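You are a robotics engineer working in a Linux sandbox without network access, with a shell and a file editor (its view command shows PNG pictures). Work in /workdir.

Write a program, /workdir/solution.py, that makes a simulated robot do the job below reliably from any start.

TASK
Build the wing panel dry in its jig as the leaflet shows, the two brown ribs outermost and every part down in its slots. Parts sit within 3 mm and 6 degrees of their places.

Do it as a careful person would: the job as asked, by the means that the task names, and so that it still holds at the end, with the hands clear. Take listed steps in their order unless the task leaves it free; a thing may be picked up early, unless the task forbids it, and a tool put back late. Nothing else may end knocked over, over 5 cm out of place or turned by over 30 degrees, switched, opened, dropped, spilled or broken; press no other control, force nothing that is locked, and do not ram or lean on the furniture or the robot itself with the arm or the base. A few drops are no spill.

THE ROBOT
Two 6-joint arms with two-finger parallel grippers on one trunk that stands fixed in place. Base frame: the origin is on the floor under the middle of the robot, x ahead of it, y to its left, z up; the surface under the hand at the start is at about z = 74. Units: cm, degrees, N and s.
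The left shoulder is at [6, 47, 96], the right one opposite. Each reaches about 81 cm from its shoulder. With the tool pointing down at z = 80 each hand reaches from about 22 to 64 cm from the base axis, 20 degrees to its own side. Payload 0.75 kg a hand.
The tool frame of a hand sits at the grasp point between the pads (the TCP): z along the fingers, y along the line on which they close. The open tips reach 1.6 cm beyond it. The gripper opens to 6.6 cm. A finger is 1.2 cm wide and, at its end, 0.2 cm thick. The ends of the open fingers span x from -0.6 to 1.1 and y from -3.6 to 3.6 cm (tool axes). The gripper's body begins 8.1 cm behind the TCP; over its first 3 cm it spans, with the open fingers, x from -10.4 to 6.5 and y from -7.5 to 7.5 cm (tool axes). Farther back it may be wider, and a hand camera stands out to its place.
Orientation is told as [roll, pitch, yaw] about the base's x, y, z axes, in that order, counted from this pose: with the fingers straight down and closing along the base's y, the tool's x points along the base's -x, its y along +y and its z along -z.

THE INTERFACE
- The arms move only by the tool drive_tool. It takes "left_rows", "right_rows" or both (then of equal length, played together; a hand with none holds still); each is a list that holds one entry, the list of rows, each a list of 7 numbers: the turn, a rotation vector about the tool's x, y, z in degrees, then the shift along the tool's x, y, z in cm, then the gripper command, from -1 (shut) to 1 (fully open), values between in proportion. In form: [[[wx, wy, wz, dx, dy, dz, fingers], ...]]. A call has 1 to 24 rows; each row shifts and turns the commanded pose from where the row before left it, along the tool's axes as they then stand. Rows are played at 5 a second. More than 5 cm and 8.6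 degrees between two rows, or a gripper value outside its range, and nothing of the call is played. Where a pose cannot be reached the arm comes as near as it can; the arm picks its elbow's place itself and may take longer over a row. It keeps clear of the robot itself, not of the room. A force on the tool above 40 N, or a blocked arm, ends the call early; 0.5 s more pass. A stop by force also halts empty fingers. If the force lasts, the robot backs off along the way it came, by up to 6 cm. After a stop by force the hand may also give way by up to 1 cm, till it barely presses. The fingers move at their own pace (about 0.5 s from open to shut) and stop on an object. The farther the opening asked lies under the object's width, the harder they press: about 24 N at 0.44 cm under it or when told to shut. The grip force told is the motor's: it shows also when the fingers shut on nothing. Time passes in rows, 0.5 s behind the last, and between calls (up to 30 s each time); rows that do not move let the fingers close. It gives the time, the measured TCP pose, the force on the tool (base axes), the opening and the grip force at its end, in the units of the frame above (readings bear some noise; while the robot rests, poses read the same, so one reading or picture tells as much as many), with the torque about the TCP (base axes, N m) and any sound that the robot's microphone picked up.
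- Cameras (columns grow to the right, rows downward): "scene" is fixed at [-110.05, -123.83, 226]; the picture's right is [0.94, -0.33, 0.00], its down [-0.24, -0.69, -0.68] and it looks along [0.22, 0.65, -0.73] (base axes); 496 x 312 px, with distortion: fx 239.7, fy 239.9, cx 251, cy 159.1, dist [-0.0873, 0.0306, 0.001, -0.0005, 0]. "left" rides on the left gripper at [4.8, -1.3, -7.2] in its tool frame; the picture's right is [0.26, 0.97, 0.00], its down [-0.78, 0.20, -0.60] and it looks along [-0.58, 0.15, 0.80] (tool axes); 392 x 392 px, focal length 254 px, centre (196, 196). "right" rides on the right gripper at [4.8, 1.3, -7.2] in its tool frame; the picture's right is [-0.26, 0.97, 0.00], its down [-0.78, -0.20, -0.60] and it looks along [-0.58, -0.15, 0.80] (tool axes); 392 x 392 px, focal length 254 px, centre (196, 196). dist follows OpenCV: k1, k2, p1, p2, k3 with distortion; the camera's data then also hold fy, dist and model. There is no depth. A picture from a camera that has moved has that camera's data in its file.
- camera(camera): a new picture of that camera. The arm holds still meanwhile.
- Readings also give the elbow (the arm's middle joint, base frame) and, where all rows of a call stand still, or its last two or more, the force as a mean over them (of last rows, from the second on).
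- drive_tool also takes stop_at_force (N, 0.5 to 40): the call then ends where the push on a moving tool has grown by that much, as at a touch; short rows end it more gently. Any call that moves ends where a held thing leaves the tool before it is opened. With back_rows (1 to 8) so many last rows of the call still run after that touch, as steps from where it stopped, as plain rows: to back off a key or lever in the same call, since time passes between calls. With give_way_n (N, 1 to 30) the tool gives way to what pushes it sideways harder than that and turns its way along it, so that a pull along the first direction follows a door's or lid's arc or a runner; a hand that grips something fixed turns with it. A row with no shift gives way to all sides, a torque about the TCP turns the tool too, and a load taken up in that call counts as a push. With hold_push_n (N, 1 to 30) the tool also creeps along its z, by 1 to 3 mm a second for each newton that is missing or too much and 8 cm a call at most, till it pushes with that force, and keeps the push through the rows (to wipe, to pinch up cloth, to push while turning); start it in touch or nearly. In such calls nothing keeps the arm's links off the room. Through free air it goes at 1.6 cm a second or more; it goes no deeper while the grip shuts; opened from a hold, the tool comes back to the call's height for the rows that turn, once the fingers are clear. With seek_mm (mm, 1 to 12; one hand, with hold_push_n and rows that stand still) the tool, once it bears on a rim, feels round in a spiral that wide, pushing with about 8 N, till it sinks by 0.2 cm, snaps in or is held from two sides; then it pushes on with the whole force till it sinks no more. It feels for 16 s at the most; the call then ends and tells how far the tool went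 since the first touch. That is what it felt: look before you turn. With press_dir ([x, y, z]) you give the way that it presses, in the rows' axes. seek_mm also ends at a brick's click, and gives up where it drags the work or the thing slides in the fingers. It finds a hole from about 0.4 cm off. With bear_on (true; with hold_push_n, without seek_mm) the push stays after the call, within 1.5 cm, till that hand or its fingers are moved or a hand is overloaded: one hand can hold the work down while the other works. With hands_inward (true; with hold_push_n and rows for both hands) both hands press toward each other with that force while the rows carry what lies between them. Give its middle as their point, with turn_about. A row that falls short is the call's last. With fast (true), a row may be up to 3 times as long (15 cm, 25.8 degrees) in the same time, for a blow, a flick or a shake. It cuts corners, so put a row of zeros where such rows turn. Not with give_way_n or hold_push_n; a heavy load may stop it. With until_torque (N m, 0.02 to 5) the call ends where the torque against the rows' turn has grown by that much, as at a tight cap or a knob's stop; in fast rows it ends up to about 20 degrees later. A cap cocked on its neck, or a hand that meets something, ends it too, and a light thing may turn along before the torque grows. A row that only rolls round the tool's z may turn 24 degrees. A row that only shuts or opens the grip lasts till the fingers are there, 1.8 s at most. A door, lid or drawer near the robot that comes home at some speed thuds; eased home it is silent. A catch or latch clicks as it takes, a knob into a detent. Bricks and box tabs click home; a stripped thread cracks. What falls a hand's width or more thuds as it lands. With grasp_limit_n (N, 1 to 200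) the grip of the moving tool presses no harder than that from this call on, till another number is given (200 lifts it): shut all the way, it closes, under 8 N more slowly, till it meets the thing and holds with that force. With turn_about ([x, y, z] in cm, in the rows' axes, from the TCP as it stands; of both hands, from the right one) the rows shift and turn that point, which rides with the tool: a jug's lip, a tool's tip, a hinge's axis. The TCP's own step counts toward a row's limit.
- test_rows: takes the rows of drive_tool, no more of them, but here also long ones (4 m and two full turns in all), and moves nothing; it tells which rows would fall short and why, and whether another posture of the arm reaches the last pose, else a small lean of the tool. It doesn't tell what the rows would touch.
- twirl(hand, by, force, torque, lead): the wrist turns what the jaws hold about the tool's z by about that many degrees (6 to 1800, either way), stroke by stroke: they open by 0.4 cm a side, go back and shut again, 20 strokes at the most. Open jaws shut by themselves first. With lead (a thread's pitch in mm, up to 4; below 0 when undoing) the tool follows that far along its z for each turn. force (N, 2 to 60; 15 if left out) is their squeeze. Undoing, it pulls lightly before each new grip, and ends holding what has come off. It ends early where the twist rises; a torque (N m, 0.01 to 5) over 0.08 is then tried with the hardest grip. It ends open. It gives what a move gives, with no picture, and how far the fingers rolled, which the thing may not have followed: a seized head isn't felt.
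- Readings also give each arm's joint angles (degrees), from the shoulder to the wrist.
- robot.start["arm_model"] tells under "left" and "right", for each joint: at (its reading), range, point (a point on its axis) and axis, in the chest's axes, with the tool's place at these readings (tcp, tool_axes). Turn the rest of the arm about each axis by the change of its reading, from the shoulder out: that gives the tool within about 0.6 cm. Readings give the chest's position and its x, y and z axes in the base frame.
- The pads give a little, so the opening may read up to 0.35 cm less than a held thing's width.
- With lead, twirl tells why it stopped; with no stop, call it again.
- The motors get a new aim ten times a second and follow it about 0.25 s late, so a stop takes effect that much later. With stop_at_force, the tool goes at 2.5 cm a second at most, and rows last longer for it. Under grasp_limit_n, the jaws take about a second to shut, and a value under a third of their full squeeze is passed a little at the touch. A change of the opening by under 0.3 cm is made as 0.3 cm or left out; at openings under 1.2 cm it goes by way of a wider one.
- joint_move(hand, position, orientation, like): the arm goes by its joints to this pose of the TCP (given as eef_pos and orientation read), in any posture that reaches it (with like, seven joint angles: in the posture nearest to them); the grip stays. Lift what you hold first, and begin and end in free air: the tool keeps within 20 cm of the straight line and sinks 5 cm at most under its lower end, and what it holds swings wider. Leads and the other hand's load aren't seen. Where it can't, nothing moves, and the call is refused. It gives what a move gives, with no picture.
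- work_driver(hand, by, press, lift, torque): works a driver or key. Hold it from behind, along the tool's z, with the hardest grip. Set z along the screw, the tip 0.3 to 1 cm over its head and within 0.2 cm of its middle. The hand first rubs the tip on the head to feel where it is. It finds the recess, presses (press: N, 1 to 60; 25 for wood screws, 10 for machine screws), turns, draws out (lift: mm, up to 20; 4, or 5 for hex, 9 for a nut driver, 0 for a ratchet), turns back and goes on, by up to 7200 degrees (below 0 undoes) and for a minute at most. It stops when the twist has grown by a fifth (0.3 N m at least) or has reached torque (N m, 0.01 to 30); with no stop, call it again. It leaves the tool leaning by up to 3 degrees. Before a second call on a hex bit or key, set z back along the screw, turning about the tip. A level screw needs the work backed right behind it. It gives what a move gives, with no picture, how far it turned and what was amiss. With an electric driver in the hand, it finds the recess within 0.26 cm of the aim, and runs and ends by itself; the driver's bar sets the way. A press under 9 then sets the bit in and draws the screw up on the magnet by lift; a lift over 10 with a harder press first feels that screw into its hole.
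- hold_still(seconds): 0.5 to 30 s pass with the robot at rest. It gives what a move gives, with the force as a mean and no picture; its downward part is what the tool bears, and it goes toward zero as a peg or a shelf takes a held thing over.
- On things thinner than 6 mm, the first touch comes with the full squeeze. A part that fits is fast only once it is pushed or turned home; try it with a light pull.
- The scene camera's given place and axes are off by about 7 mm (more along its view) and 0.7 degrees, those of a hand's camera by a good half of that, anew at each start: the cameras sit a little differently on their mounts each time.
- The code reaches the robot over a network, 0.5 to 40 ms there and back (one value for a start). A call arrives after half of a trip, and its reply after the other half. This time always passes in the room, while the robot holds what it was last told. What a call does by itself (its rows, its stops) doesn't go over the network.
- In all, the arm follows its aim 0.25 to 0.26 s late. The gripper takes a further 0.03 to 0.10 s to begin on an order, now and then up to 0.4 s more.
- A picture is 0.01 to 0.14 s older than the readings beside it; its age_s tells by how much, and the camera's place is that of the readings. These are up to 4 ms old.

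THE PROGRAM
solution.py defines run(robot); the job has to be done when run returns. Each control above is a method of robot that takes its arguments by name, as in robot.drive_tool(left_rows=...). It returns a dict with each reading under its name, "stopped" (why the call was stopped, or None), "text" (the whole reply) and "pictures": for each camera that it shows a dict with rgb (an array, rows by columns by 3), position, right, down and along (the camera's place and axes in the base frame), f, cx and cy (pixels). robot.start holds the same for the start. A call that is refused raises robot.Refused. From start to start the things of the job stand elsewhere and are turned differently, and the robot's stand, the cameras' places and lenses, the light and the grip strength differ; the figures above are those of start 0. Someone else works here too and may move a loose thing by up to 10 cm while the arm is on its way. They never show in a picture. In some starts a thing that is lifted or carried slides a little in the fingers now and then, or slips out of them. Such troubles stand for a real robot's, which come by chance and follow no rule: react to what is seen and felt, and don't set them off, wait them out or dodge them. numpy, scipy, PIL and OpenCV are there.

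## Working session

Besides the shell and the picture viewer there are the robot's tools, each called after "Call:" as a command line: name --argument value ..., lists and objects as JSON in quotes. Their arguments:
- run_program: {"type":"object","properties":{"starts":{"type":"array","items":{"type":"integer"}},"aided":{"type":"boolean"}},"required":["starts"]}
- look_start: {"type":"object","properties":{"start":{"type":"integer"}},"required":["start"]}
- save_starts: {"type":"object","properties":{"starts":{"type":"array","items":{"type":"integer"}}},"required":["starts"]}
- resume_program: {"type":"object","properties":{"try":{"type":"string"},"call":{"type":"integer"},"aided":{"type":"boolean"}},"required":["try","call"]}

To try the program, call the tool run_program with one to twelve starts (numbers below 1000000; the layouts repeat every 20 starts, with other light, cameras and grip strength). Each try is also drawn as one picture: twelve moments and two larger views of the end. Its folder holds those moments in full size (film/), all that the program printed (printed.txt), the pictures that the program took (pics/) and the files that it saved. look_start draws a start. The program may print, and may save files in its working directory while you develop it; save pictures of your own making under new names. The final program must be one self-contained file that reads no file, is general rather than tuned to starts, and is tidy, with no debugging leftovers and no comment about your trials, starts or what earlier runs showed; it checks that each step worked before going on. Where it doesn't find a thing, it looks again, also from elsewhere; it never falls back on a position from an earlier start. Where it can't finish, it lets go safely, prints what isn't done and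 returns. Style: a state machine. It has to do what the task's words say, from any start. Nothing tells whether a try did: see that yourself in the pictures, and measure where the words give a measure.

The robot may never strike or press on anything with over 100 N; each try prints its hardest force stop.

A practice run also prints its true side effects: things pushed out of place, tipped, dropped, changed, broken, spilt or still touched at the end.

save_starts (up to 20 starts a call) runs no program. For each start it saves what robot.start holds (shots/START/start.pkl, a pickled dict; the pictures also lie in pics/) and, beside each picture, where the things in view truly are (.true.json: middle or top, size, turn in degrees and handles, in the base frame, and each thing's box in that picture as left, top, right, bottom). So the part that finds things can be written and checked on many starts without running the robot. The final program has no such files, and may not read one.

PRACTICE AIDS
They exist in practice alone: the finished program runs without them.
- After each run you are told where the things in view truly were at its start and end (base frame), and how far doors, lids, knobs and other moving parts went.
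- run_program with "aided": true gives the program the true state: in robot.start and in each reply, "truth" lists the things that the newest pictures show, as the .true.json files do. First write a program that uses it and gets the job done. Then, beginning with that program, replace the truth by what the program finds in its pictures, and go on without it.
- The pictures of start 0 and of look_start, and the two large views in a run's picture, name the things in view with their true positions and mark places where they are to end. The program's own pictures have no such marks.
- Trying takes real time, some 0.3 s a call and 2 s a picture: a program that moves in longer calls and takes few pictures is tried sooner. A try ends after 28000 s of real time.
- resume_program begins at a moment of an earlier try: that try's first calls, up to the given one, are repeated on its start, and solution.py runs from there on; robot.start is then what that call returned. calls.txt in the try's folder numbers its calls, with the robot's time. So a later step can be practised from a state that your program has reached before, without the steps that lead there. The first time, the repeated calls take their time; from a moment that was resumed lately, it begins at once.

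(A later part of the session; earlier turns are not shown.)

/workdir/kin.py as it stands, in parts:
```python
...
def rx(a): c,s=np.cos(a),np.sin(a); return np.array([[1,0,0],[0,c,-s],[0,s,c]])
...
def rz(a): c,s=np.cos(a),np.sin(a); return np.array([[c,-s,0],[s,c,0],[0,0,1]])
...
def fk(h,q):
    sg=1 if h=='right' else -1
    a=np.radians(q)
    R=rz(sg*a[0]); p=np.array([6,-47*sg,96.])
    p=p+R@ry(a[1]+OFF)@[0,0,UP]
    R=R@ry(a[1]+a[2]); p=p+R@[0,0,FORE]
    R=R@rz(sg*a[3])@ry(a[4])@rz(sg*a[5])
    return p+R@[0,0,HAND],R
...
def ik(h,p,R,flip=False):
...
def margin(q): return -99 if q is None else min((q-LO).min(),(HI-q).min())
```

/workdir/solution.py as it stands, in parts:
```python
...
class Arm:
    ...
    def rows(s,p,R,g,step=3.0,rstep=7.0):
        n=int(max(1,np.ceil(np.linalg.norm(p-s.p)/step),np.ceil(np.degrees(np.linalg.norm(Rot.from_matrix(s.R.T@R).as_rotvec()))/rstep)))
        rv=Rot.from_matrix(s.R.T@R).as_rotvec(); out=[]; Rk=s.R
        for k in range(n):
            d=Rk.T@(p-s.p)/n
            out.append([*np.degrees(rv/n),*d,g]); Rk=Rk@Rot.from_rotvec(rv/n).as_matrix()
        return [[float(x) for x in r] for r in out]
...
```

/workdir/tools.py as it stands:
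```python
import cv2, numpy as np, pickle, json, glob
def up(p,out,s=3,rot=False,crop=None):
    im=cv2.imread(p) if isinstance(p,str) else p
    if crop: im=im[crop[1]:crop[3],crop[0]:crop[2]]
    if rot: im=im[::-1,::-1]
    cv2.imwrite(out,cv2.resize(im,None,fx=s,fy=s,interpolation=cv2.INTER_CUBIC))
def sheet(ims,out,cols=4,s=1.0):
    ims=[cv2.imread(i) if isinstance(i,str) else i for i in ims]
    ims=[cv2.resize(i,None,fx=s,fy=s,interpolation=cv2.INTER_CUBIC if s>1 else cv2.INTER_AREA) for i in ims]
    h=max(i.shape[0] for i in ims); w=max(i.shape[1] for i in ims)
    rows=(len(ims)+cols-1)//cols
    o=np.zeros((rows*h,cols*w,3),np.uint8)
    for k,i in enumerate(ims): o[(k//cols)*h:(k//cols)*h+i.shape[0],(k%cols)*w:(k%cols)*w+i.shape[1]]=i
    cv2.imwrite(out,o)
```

```bash
cd /workdir; cat > explib2.py <<'E'
import pickle
R0=np.diag([-1.,1,-1])
def ori2R(o): return Rot.from_euler('xyz',o,degrees=True).as_matrix()@R0
def R2ori(R): return Rot.from_matrix(R@R0).as_euler('xyz',degrees=True)
LOG=[]
HP=np.array([[0,3.6,1.6],[0,-3.6,1.6],[-10.4,2.5,-9],[-10.4,-2.5,-9],[-10.4,0,-13],[3,7.5,-8.1],[3,-7.5,-8.1],[-3,7.5,-8.1],[-3,-7.5,-8.1],[6.5,3,-7],[6.5,-3,-7],[3,0,-22],[-3,0,-22],[0,3,-22],[0,-3,-22]])
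CAMP={'left':np.array([4.8,-1.3,-7.2]),'right':np.array([4.8,1.3,-7.2])}
CAMR={'left':Rot.from_rotvec([-31.18,-23.96,72.45],degrees=True).as_matrix(),'right':Rot.from_rotvec([-25.71,-33.38,100.83],degrees=True).as_matrix()}
def clear(h,q,floor):
    p,R=fk(h,q); P=p+HP@R.T
    return min((P[:,2]-floor).min(),(65+0.45*(P[:,2]-74)-P[:,0]).min() if True else 9, (P[:,0]-20).min())
class Arm:
    def __init__(s,robot,h):
        s.robot=robot; s.h=h; s.r=robot.start; s.g=1
        s.q=ik(h,np.array(s.r[h+'_eef_pos']),ori2R(s.r[h+'_orientation']))
    def play(s,qs,g=None,**kw):
        s.g=s.g if g is None else g
        p,R=fk(s.h,s.q); rows=[]
        for q in qs:
            p1,R1=fk(s.h,q)
            rows.append([float(x) for x in(*Rot.from_matrix(R.T@R1).as_rotvec(degrees=True),*(R.T@(p1-p)),s.g)]); p,R=p1,R1
        for i in range(0,len(rows),24):
            s.r=s.robot.drive_tool(**{s.h+'_rows':[rows[i:i+24]]},**kw)
            if s.r['stopped'] or 'out of reach' in s.r['text']:
                print('STOP',s.r['stopped'],s.r['text'][-400:]); raise SystemExit
        s.q=np.array(qs[-1])
    def goq(s,q,floor=80):
        t=np.linspace(0,1,200)[:,None]
        for b in range(0,60,4):
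            Q=s.q+(q-s.q)*t; Q[:,1]-=b*np.sin(np.pi*t[:,0])**0.7
            lim=min(0,clear(s.h,s.q,floor),clear(s.h,q,floor))-0.01
            if all(clear(s.h,x,floor)>=lim for x in Q[::5]): break
        out=[]; p,R=fk(s.h,s.q)
        for k in range(1,200):
            p1,R1=fk(s.h,Q[k])
            if k==199 or np.linalg.norm(p1-p)>3 or Rot.from_matrix(R.T@R1).magnitude()>0.105:
                out.append(Q[k]); p,R=p1,R1
        s.play(out+[Q[-1]])
    def snap(s,tag=''):
        r=s.robot.camera(camera=s.h); pic=r['pictures'][s.h]
        LOG.append(dict(tag=tag,hand=s.h,pic=pic,read={k:v for k,v in s.r.items() if k not in('pictures','truth')},truth=r.get('truth'),cmd=s.q,g=s.g))
        pickle.dump(LOG,open('log.pkl','wb'))
        return pic
def view(h,target,dist,az,el,floor=79.5,qprev=None):
    """camera at azimuth az, elevation el from target; target a bit toward picture top"""
    a,e=np.radians([az,el]); d=np.array([np.cos(a)*np.cos(e),np.sin(a)*np.cos(e),np.sin(e)])
    c=np.array(target)+dist*d; best=None
    x=np.cross(d,[0,0.01,1]); x/=np.linalg.norm(x); B=np.array([x,np.cross(-d,x),-d]).T
    for roll in range(0,360,10):
        C=B@rz(np.radians(roll))@rx(np.radians(-12))
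        R=C@CAMR[h].T; p=c-R@CAMP[h]; q=ik(h,p,R)
        if margin(q)<4 or q[4]<20 or abs(q[3])>100 or clear(h,q,floor)<0: continue
        sc=min(clear(h,q,floor),2)+min(margin(q),15)*0.2-(0 if qprev is None else 0.01*abs(q-qprev).max())
        if best is None or sc>best[0]: best=(sc,q)
    return None if best is None else best[1]
PARK={'left':ik('left',np.array([32,55,100.]),R0),'right':ik('right',np.array([32,-55,100.]),R0)}
E
cat > plan1.py <<'E'
def plan(h):
    sg=1 if h=='left' else -1
    V=[]
    J=np.array([50.3,-2.7,76])
    for tx,ty in((-7,14),(-3,17),(4,17),(7,14)):
        for az,el,d in((180,80,13),(180,45,14),(90*sg,45,14),(-90*sg,55,14),(0,55,14),(135*sg,35,14)):
            V.append(('jig',J+[tx,ty*sg,0],d,az,el))
    for ty in(0,8):
        for az,el,d in((180,60,22),(135*sg,60,25),(90*sg,50,25),(180,45,16)):
            V.append(('jig',J+[0,ty*sg,0],d,az,el))
    if h=='left':
        for az,el,d in((90,30,15),(90,45,13),(90,65,14),(180,85,15),(180,45,14),(135,40,14),(45,45,14)):
            V.append(('rib',[49.6,39.7,76.3],d,az,el))
        for az,el,d in((-90,45,13),(-90,60,13),(180,70,16)):
            V.append(('rib',[50.8,19.5,76.3],d,az,el))
        for az,el,d in((160,85,12),(160,40,12),(70,35,12),(-20,35,12),(-110,40,12)):
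            V.append(('servo',[33.8,32.5,75.3],d,az,el))
        for ty in(20,10):
          for az,el,d in((0,40,13),(180,80,14),(90,45,14),(20,55,13)):
            V.append(('spar',[33,ty,76],d,az,el))
    else:
        for ty in(-10,):
          for az,el,d in((0,40,13),(180,80,14),(-90,45,14),(20,55,13)):
            V.append(('spar',[33,ty,76],d,az,el))
        for t in([34,-28,76],[34,-36,76],[42,-49,75],[40,-32,76]):
          for az,el,d in((180,35,11),(180,80,14),(-90,45,14),(90,45,14)):
            V.append(('strip',t,d,az,el))
        for az,el,d in((180,80,26),(-90,60,24),(90,60,24),(0,70,24)):
            V.append(('strip',[48,-38,76],d,az,el))
    out=[];q=None
    for tag,t,d,az,el in V:
        q1=view(h,t,d,az,el,qprev=q)
        if q1 is not None: q=q1; out.append((tag,q))
    print(h,len(V),len(out),[t for t,q in out])
    return out
def run(robot):
    A={h:Arm(robot,h) for h in('left','right')}
    for h in A: A[h].goq(PARK[h])
    for h in A:
        for g in(-1,-0.8,-0.5,0,0.5,1):
            A[h].play([A[h].q]*3,g); A[h].snap('finger')
        for tag,q in plan(h):
            A[h].goq(q); A[h].snap(tag)
        A[h].goq(PARK[h])
E
cat kin.py explib2.py plan1.py > solution.py; python3 -c "
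from solution import *
plan('left');plan('right')"
```

```text
left 55 18 ['jig', 'jig', 'jig', 'jig', 'jig', 'jig', 'jig', 'jig', 'jig', 'jig', 'jig', 'jig', 'rib', 'rib', 'rib', 'rib', 'spar', 'spar']
right 56 21 ['jig', 'jig', 'jig', 'jig', 'jig', 'jig', 'jig', 'jig', 'jig', 'jig', 'jig', 'jig', 'jig', 'spar', 'strip', 'strip', 'strip', 'strip', 'strip', 'strip', 'strip']
```

```bash
cd /workdir; python3 - <<'E'
s=open('plan1.py').read()
s=s.replace("        q1=view(h,t,d,az,el,qprev=q)\n","        for dd in(0,1.5,3,5,8):\n            q1=view(h,t,d+dd,az,el,qprev=q,floor=79)\n            if q1 is not None: break\n")
open('plan1.py','w').write(s)
s=open('explib2.py').read()
s=s.replace("for roll in range(0,360,10):\n        C=B@rz(np.radians(roll))@rx(np.radians(-12))","for roll,off in [(r,o) for r in range(0,360,10) for o in(0,-12,-22)]:\n        C=B@rz(np.radians(roll))@rx(np.radians(off))")
open('explib2.py','w').write(s)
E
cat kin.py explib2.py plan1.py > solution.py; python3 -c "
from solution import *
plan('left');plan('right')"
```

```text
left 55 51 ['jig', 'jig', 'jig', 'jig', 'jig', 'jig', 'jig', 'jig', 'jig', 'jig', 'jig', 'jig', 'jig', 'jig', 'jig', 'jig', 'jig', 'jig', 'jig', 'jig', 'jig', 'jig', 'jig', 'jig', 'jig', 'jig', 'jig', 'jig', 'jig', 'rib', 'rib', 'rib', 'rib', 'rib', 'rib', 'rib', 'rib', 'rib', 'rib', 'servo', 'servo', 'servo', 'servo', 'spar', 'spar', 'spar', 'spar', 'spar', 'spar', 'spar', 'spar']
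right 56 52 ['jig', 'jig', 'jig', 'jig', 'jig', 'jig', 'jig', 'jig', 'jig', 'jig', 'jig', 'jig', 'jig', 'jig', 'jig', 'jig', 'jig', 'jig', 'jig', 'jig', 'jig', 'jig', 'jig', 'jig', 'jig', 'jig', 'jig', 'jig', 'jig', 'jig', 'jig', 'spar', 'spar', 'spar', 'spar', 'strip', 'strip', 'strip', 'strip', 'strip', 'strip', 'strip', 'strip', 'strip', 'strip', 'strip', 'strip', 'strip', 'strip', 'strip', 'strip', 'strip']
```

Call:
run_program --starts '[2]' --aided true

```text
start 2: the program ran to its end; ended at 482 s after 262 calls; force stops 0; side effects: none; picture: runs/005_start2/film.png
truly, at the start (base frame, cm): main spar middle [34.7, 4.9, 76.0], turned -87.0 degrees; rear spar middle [30.7, 4.7, 75.5], turned -87.0 degrees; end rib middle [50.0, 32.7, 76.1], turned -87.0 degrees; foam core rib middle [49.6, 39.7, 76.1], turned -87.0 degrees; foam core rib middle [49.8, 36.2, 76.1], turned -87.0 degrees; foam core rib middle [50.2, 29.2, 76.1], turned -87.0 degrees; foam core rib middle [50.4, 25.7, 76.1], turned -87.0 degrees; foam core rib middle [50.8, 18.7, 76.1], turned -87.0 degrees; end rib middle [50.6, 22.2, 76.1], turned -87.0 degrees; servo mount middle [33.8, 32.5, 75.5], turned -20.0 degrees; servo mount middle [36.3, 42.0, 75.5], turned -17.0 degrees; carbon tube middle [48.4, -27.3, 75.9], turned 2.0 degrees; spruce stringer middle [48.6, -31.2, 75.8], turned 2.0 degrees; leading edge strip middle [48.7, -36.0, 76.5], turned 2.0 degrees; trailing edge strip middle [56.1, -49.3, 74.6], turned -1.0 degrees; spar holder middle [32.7, 4.8, 74.8], turned -87.0 degrees
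truly, at the end (base frame, cm): main spar middle [34.7, 4.9, 76.0], turned -87.0 degrees; rear spar middle [30.7, 4.7, 75.5], turned -87.0 degrees; foam core rib middle [50.8, 18.7, 76.1], turned -87.0 degrees; carbon tube middle [48.4, -27.3, 75.9], turned 2.0 degrees; spruce stringer middle [48.6, -31.2, 75.8], turned 2.0 degrees; leading edge strip middle [48.7, -36.0, 76.5], turned 2.0 degrees; trailing edge strip middle [56.1, -49.3, 74.6], turned -1.0 degrees; blue mailer left inner wall middle [41.7, -63.1, 74.1], turned to 0.0 degrees (shut 90.0, open 0.0); blue mailer left wall top middle [41.7, -66.5, 74.1], turned to 0.0 degrees (shut 90.0, open 0.0); blue mailer left front ear middle [33.0, -71.0, 74.1], turned to -0.0 degrees (shut 90.0, open 0.0); blue mailer left outer wall middle [41.7, -70.0, 74.1], turned to -0.0 degrees (shut 90.0, open 0.0); blue mailer left back ear middle [50.4, -71.0, 74.1], turned to 0.0 degrees (shut 90.0, open 0.0); strip holder middle [48.7, -35.4, 75.0], turned -88.0 degrees; airspeed sensor box middle [58.7, -61.0, 74.9], turned 0.0 degrees; blue mailer front wall middle [32.9, -82.5, 74.1], turned to 0.0 degrees (shut 90.0, open 0.0); blue mailer middle [41.7, -82.5, 74.1], turned -90.0 degrees
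truly, parts that move: blue mailer left inner wall turns from 90 (shut) to 0 (open) degrees: 0 at the start, 0 to 0 on the way, 0 at the end; blue mailer left front ear turns from 90 (shut) to 0 (open) degrees: -0 at the start, -0 to -0 on the way, -0 at the end; blue mailer left outer wall turns from 90 (shut) to 0 (open) degrees: -0 at the start, -0 to -0 on the way, -0 at the end; blue mailer left back ear turns from 90 (shut) to 0 (open) degrees: 0 at the start, 0 to 0 on the way, 0 at the end; blue mailer front wall turns from 90 (shut) to 0 (open) degrees: 0 at the start, 0 to 0 on the way, 0 at the end; blue mailer left wall top turns from 90 (shut) to 0 (open) degrees: 0 at the start, 0 to 0 on the way, 0 at the end; blue mailer left lid wing turns from 90 (shut) to 0 (open) degrees: 0 at the start, 0 to 0 on the way, 0 at the end; blue mailer back wall turns from 90 (shut) to 0 (open) degrees: -0 at the start, -0 to -0 on the way, -0 at the end
left 55 51 ['jig', 'jig', 'jig', 'jig', 'jig', 'jig', 'jig', 'jig', 'jig', 'jig', 'jig', 'jig', 'jig', 'jig', 'jig', 'jig', 'jig', 'jig', 'jig', 'jig', 'jig', 'jig', 'jig', 'jig', 'jig', 'jig', 'jig', 'jig', 'jig', 'rib', 'rib', 'rib', 'rib', 'rib', 'rib', 'rib', 'rib', 'rib', 'rib', 'servo', 'servo', 'servo', 'servo', 'spar', 'spar', 'spar', 'spar', 'spar', 'spar', 'spar', 'spar']
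right 56 52 ['jig', 'jig', 'jig', 'jig', 'jig', 'jig', 'jig', 'jig', 'jig', 'jig', 'jig', 'jig', 'jig', 'jig', 'jig', 'jig', 'jig', 'jig', 'jig', 'jig', 'jig', 'jig', 'jig', 'jig', 'jig', 'jig', 'jig', 'jig', 'jig', 'jig', 'jig', 'spar', 'spar', 'spar', 'spar', 'strip', 'strip', 'strip', 'strip', 'strip', 'strip', 'strip', 'strip', 'strip', 'strip', 'strip', 'strip', 'strip', 'strip', 'strip', 'strip', 'strip']
```

```bash
cd /workdir; python3 -c "
from tools import *
L=pickle.load(open('runs/005_start2/log.pkl','rb'))
ims=[]
for k,l in enumerate(L):
    im=l['pic']['rgb'][:,:,::-1].copy(); cv2.putText(im,str(k),(5,385),0,0.8,(0,255,255),2); ims.append(im)
print(len(ims))
sheet(ims[:35],'tmp/a.png',7,0.7)
sheet(ims[35:63],'tmp/b.png',7,0.7)
sheet(ims[63:94],'tmp/c.png',7,0.7)
sheet(ims[94:],'tmp/d.png',7,0.7)
"
```

```text
115
```

View /workdir/tmp/a.png

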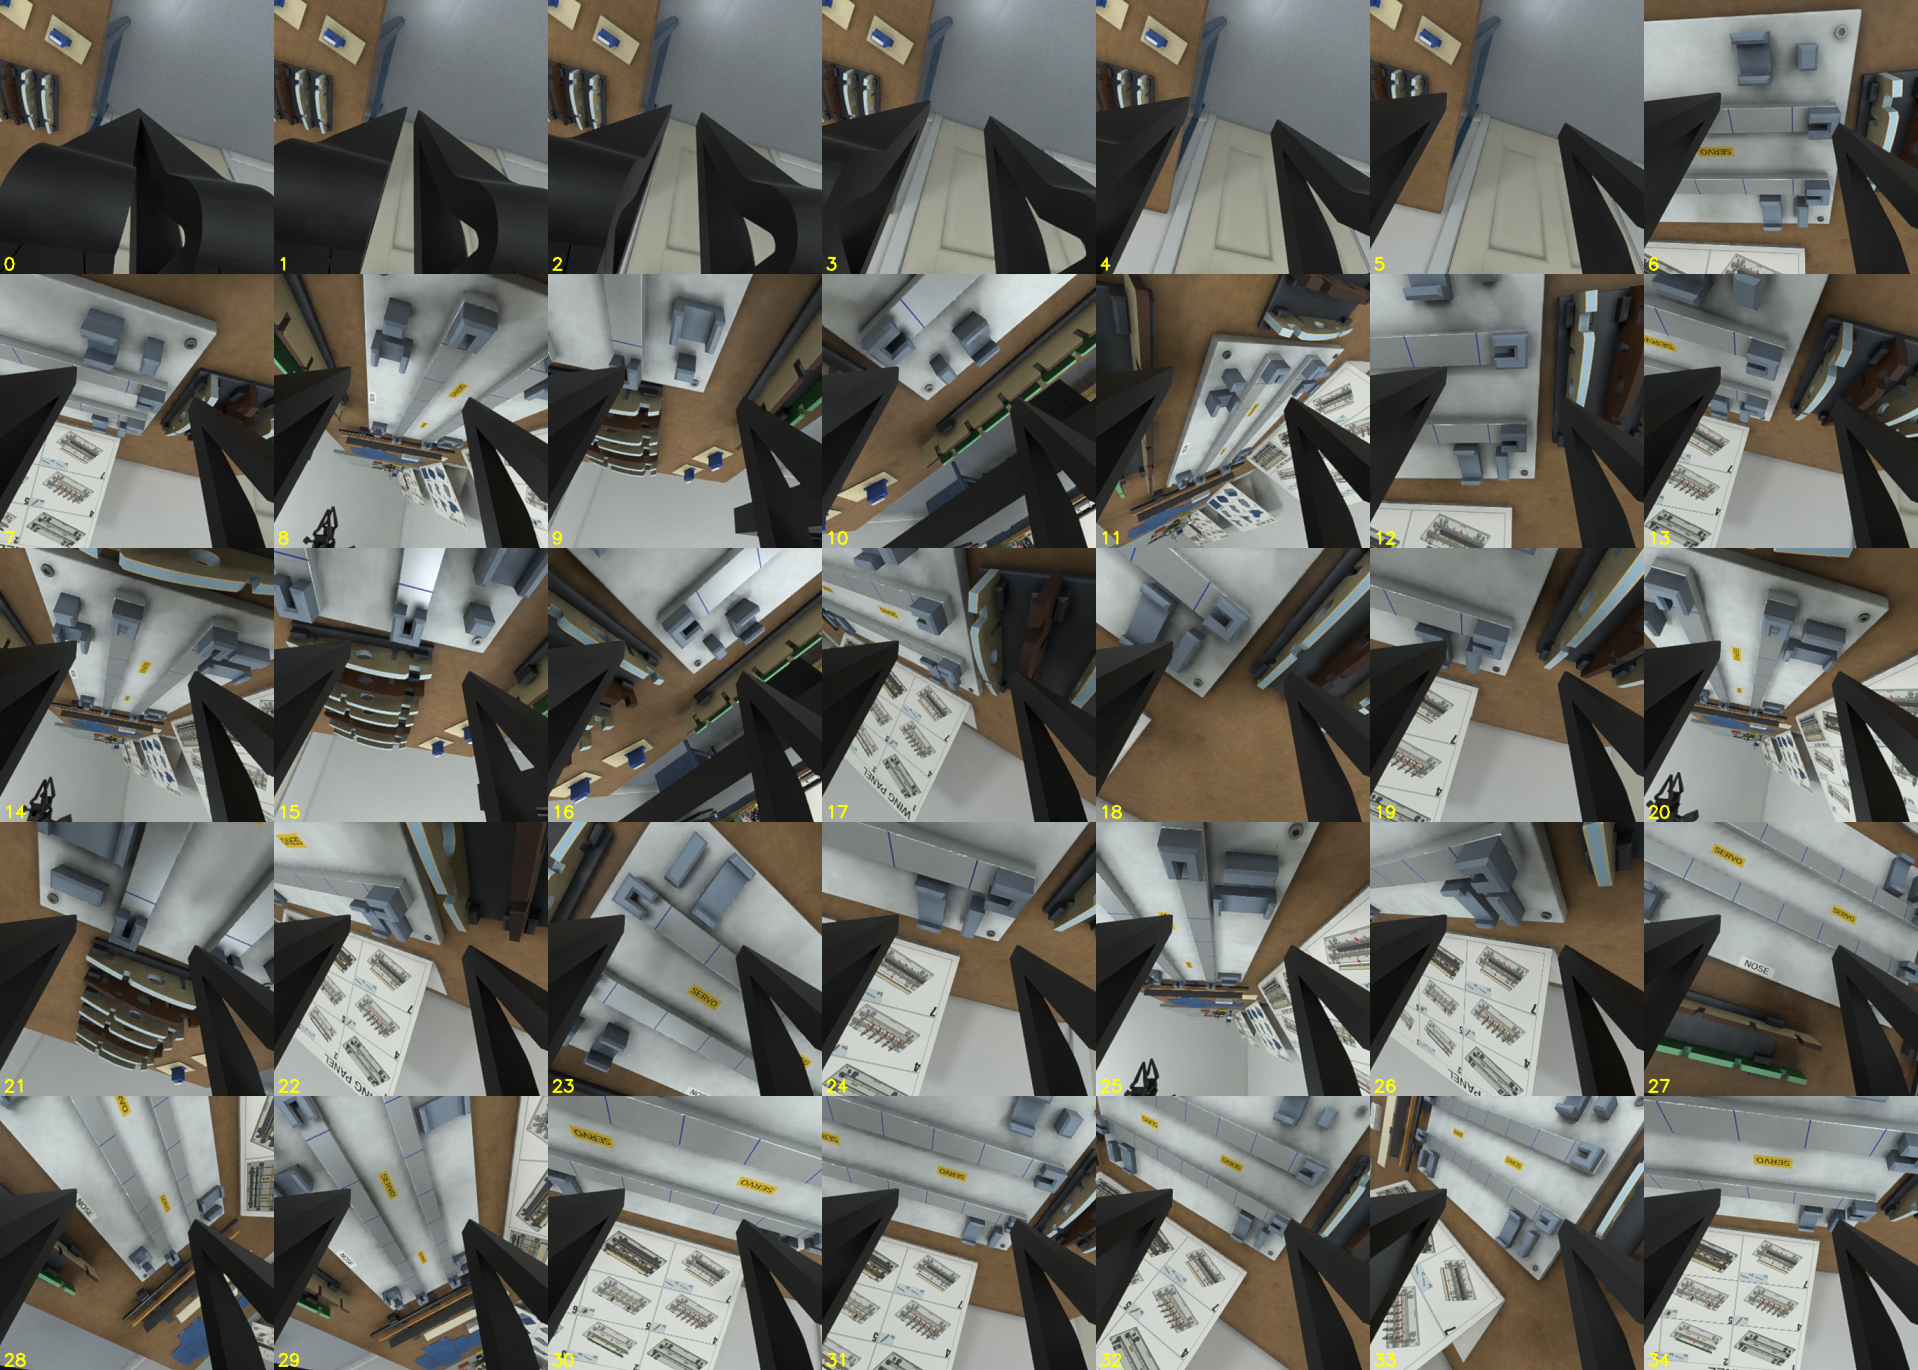

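View /workdir/tmp/b.png

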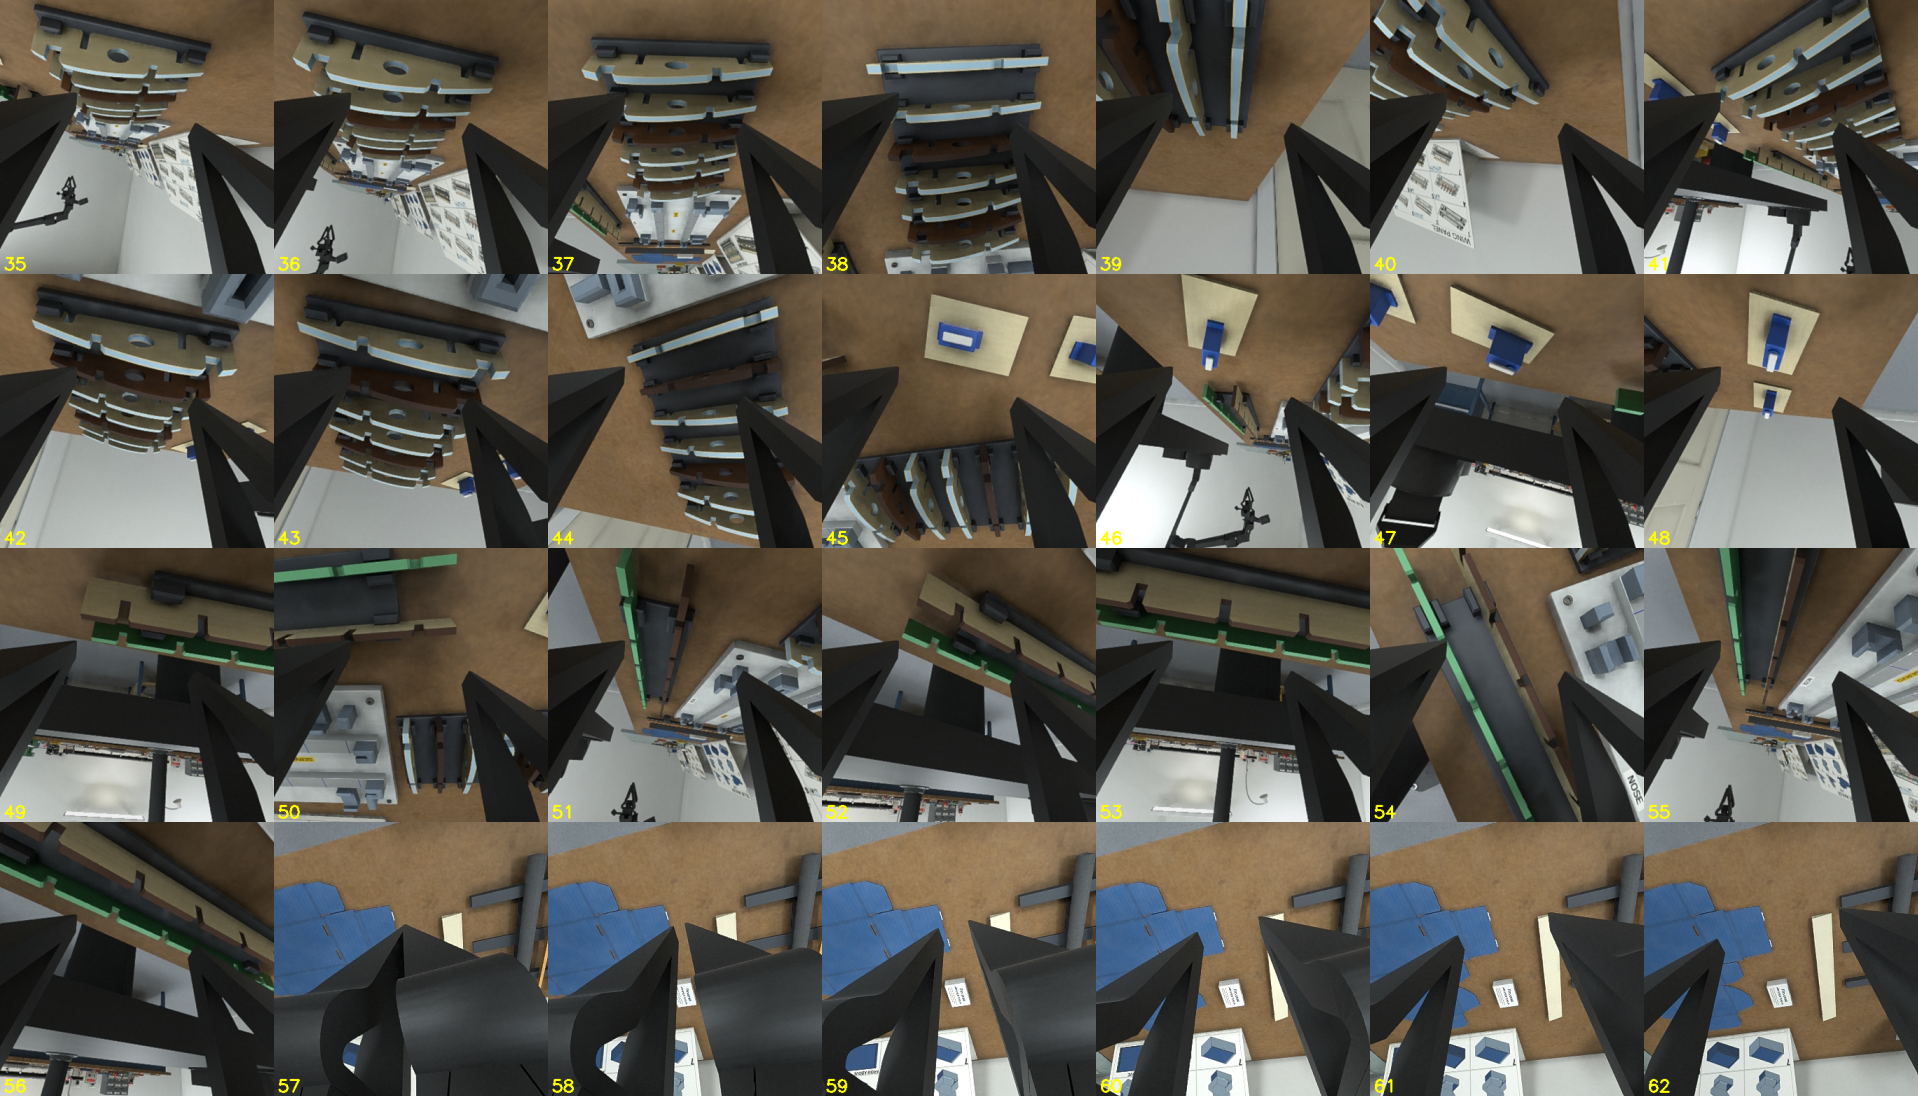

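View /workdir/tmp/d.png

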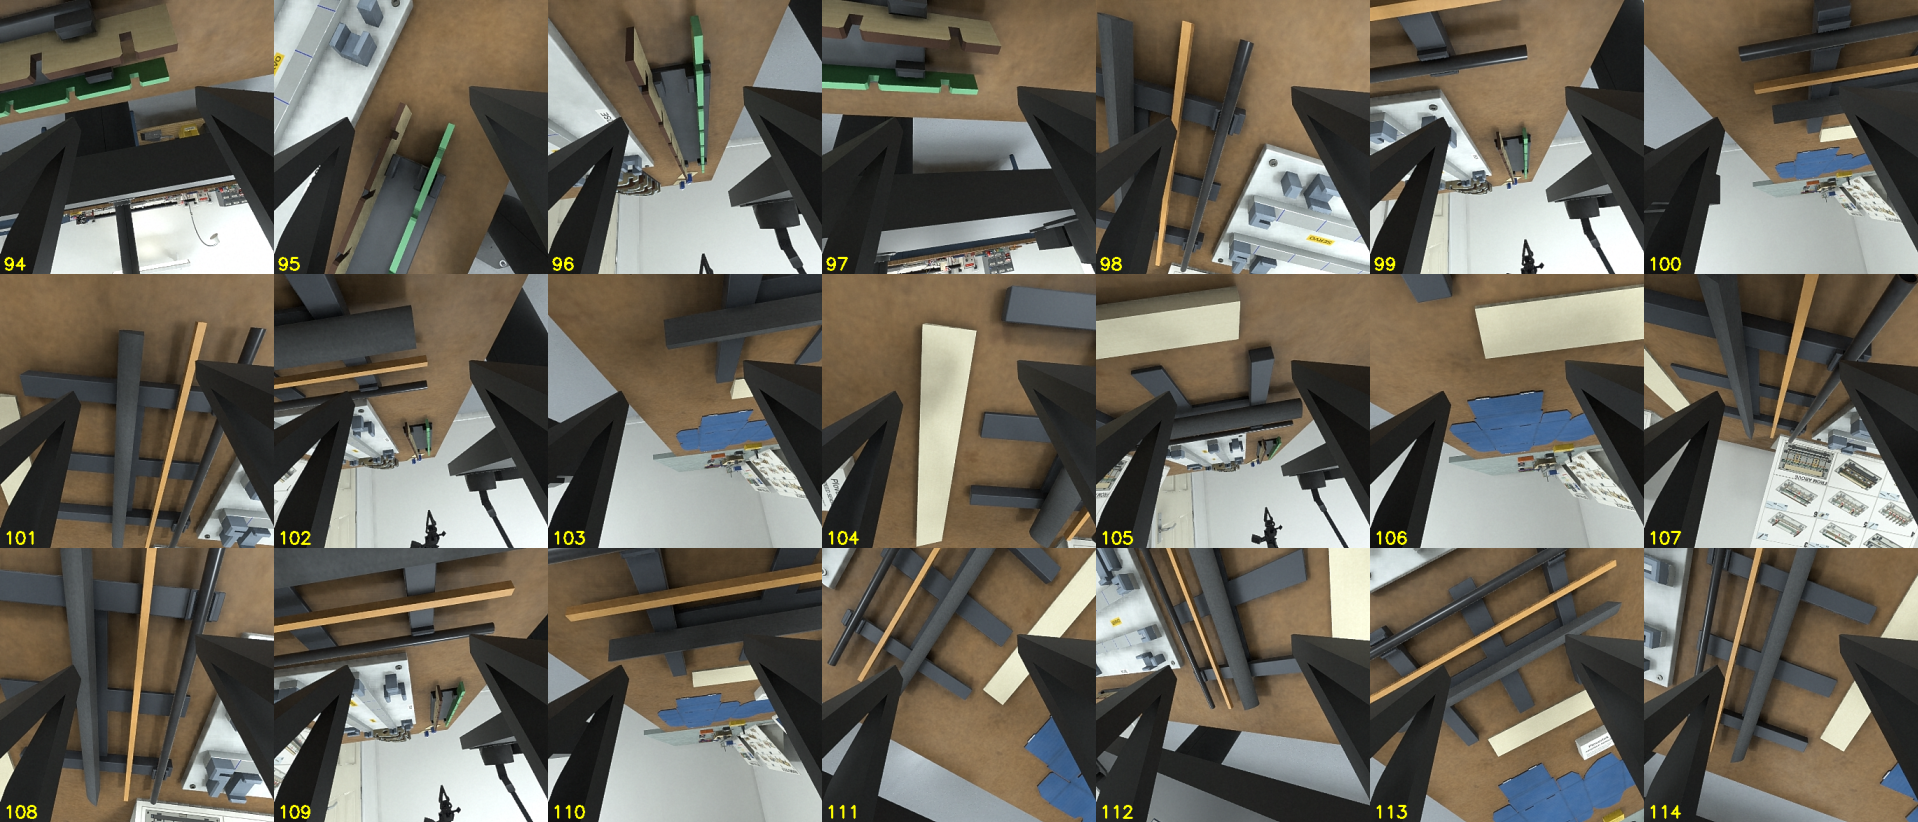

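```bash
cd /workdir; cat >> tools.py <<'E'
def zoom(im,box,s=4,gamma=1.0,grid=20):
    x0,y0,x1,y1=box
    c=im[y0:y1,x0:x1]
    c=(255*(c/255.)**gamma).astype(np.uint8)
    c=cv2.resize(c,None,fx=s,fy=s,interpolation=cv2.INTER_CUBIC)
    for x in range((x0//grid+1)*grid,x1,grid):
        X=int((x-x0+0.5)*s); cv2.line(c,(X,0),(X,6),(0,255,255),1); cv2.putText(c,str(x),(X-12,18),0,0.4,(0,255,255),1)
    for y in range((y0//grid+1)*grid,y1,grid):
        Y=int((y-y0+0.5)*s); cv2.line(c,(0,Y),(6,Y),(0,255,255),1); cv2.putText(c,str(y),(8,Y+4),0,0.4,(0,255,255),1)
    return c
def load(run): return pickle.load(open(glob.glob(f'runs/{run:03d}_*')[0]+'/log.pkl','rb'))
def bgr(l): return l['pic']['rgb'][:,:,::-1].copy()
E
python3 -c "
from tools import *
L=load(5)
sheet([zoom(bgr(L[6]),(100,0,330,200)),zoom(bgr(L[23]),(70,0,300,200)),zoom(bgr(L[9]),(70,0,300,200)),zoom(bgr(L[25]),(70,0,300,200))],'tmp/a.png',2)
sheet([zoom(bgr(L[36]),(20,0,330,160),3,0.7),zoom(bgr(L[42]),(30,0,340,160),3,0.7),zoom(bgr(L[49]),(82,20,392,180),3,0.7),zoom(bgr(L[94]),(0,0,310,160),3,0.7),zoom(bgr(L[47]),(100,0,280,160),3,0.7),zoom(bgr(L[45]),(130,10,310,170),3,0.7)],'tmp/b.png',2)
"
```

```text
(no output)
```

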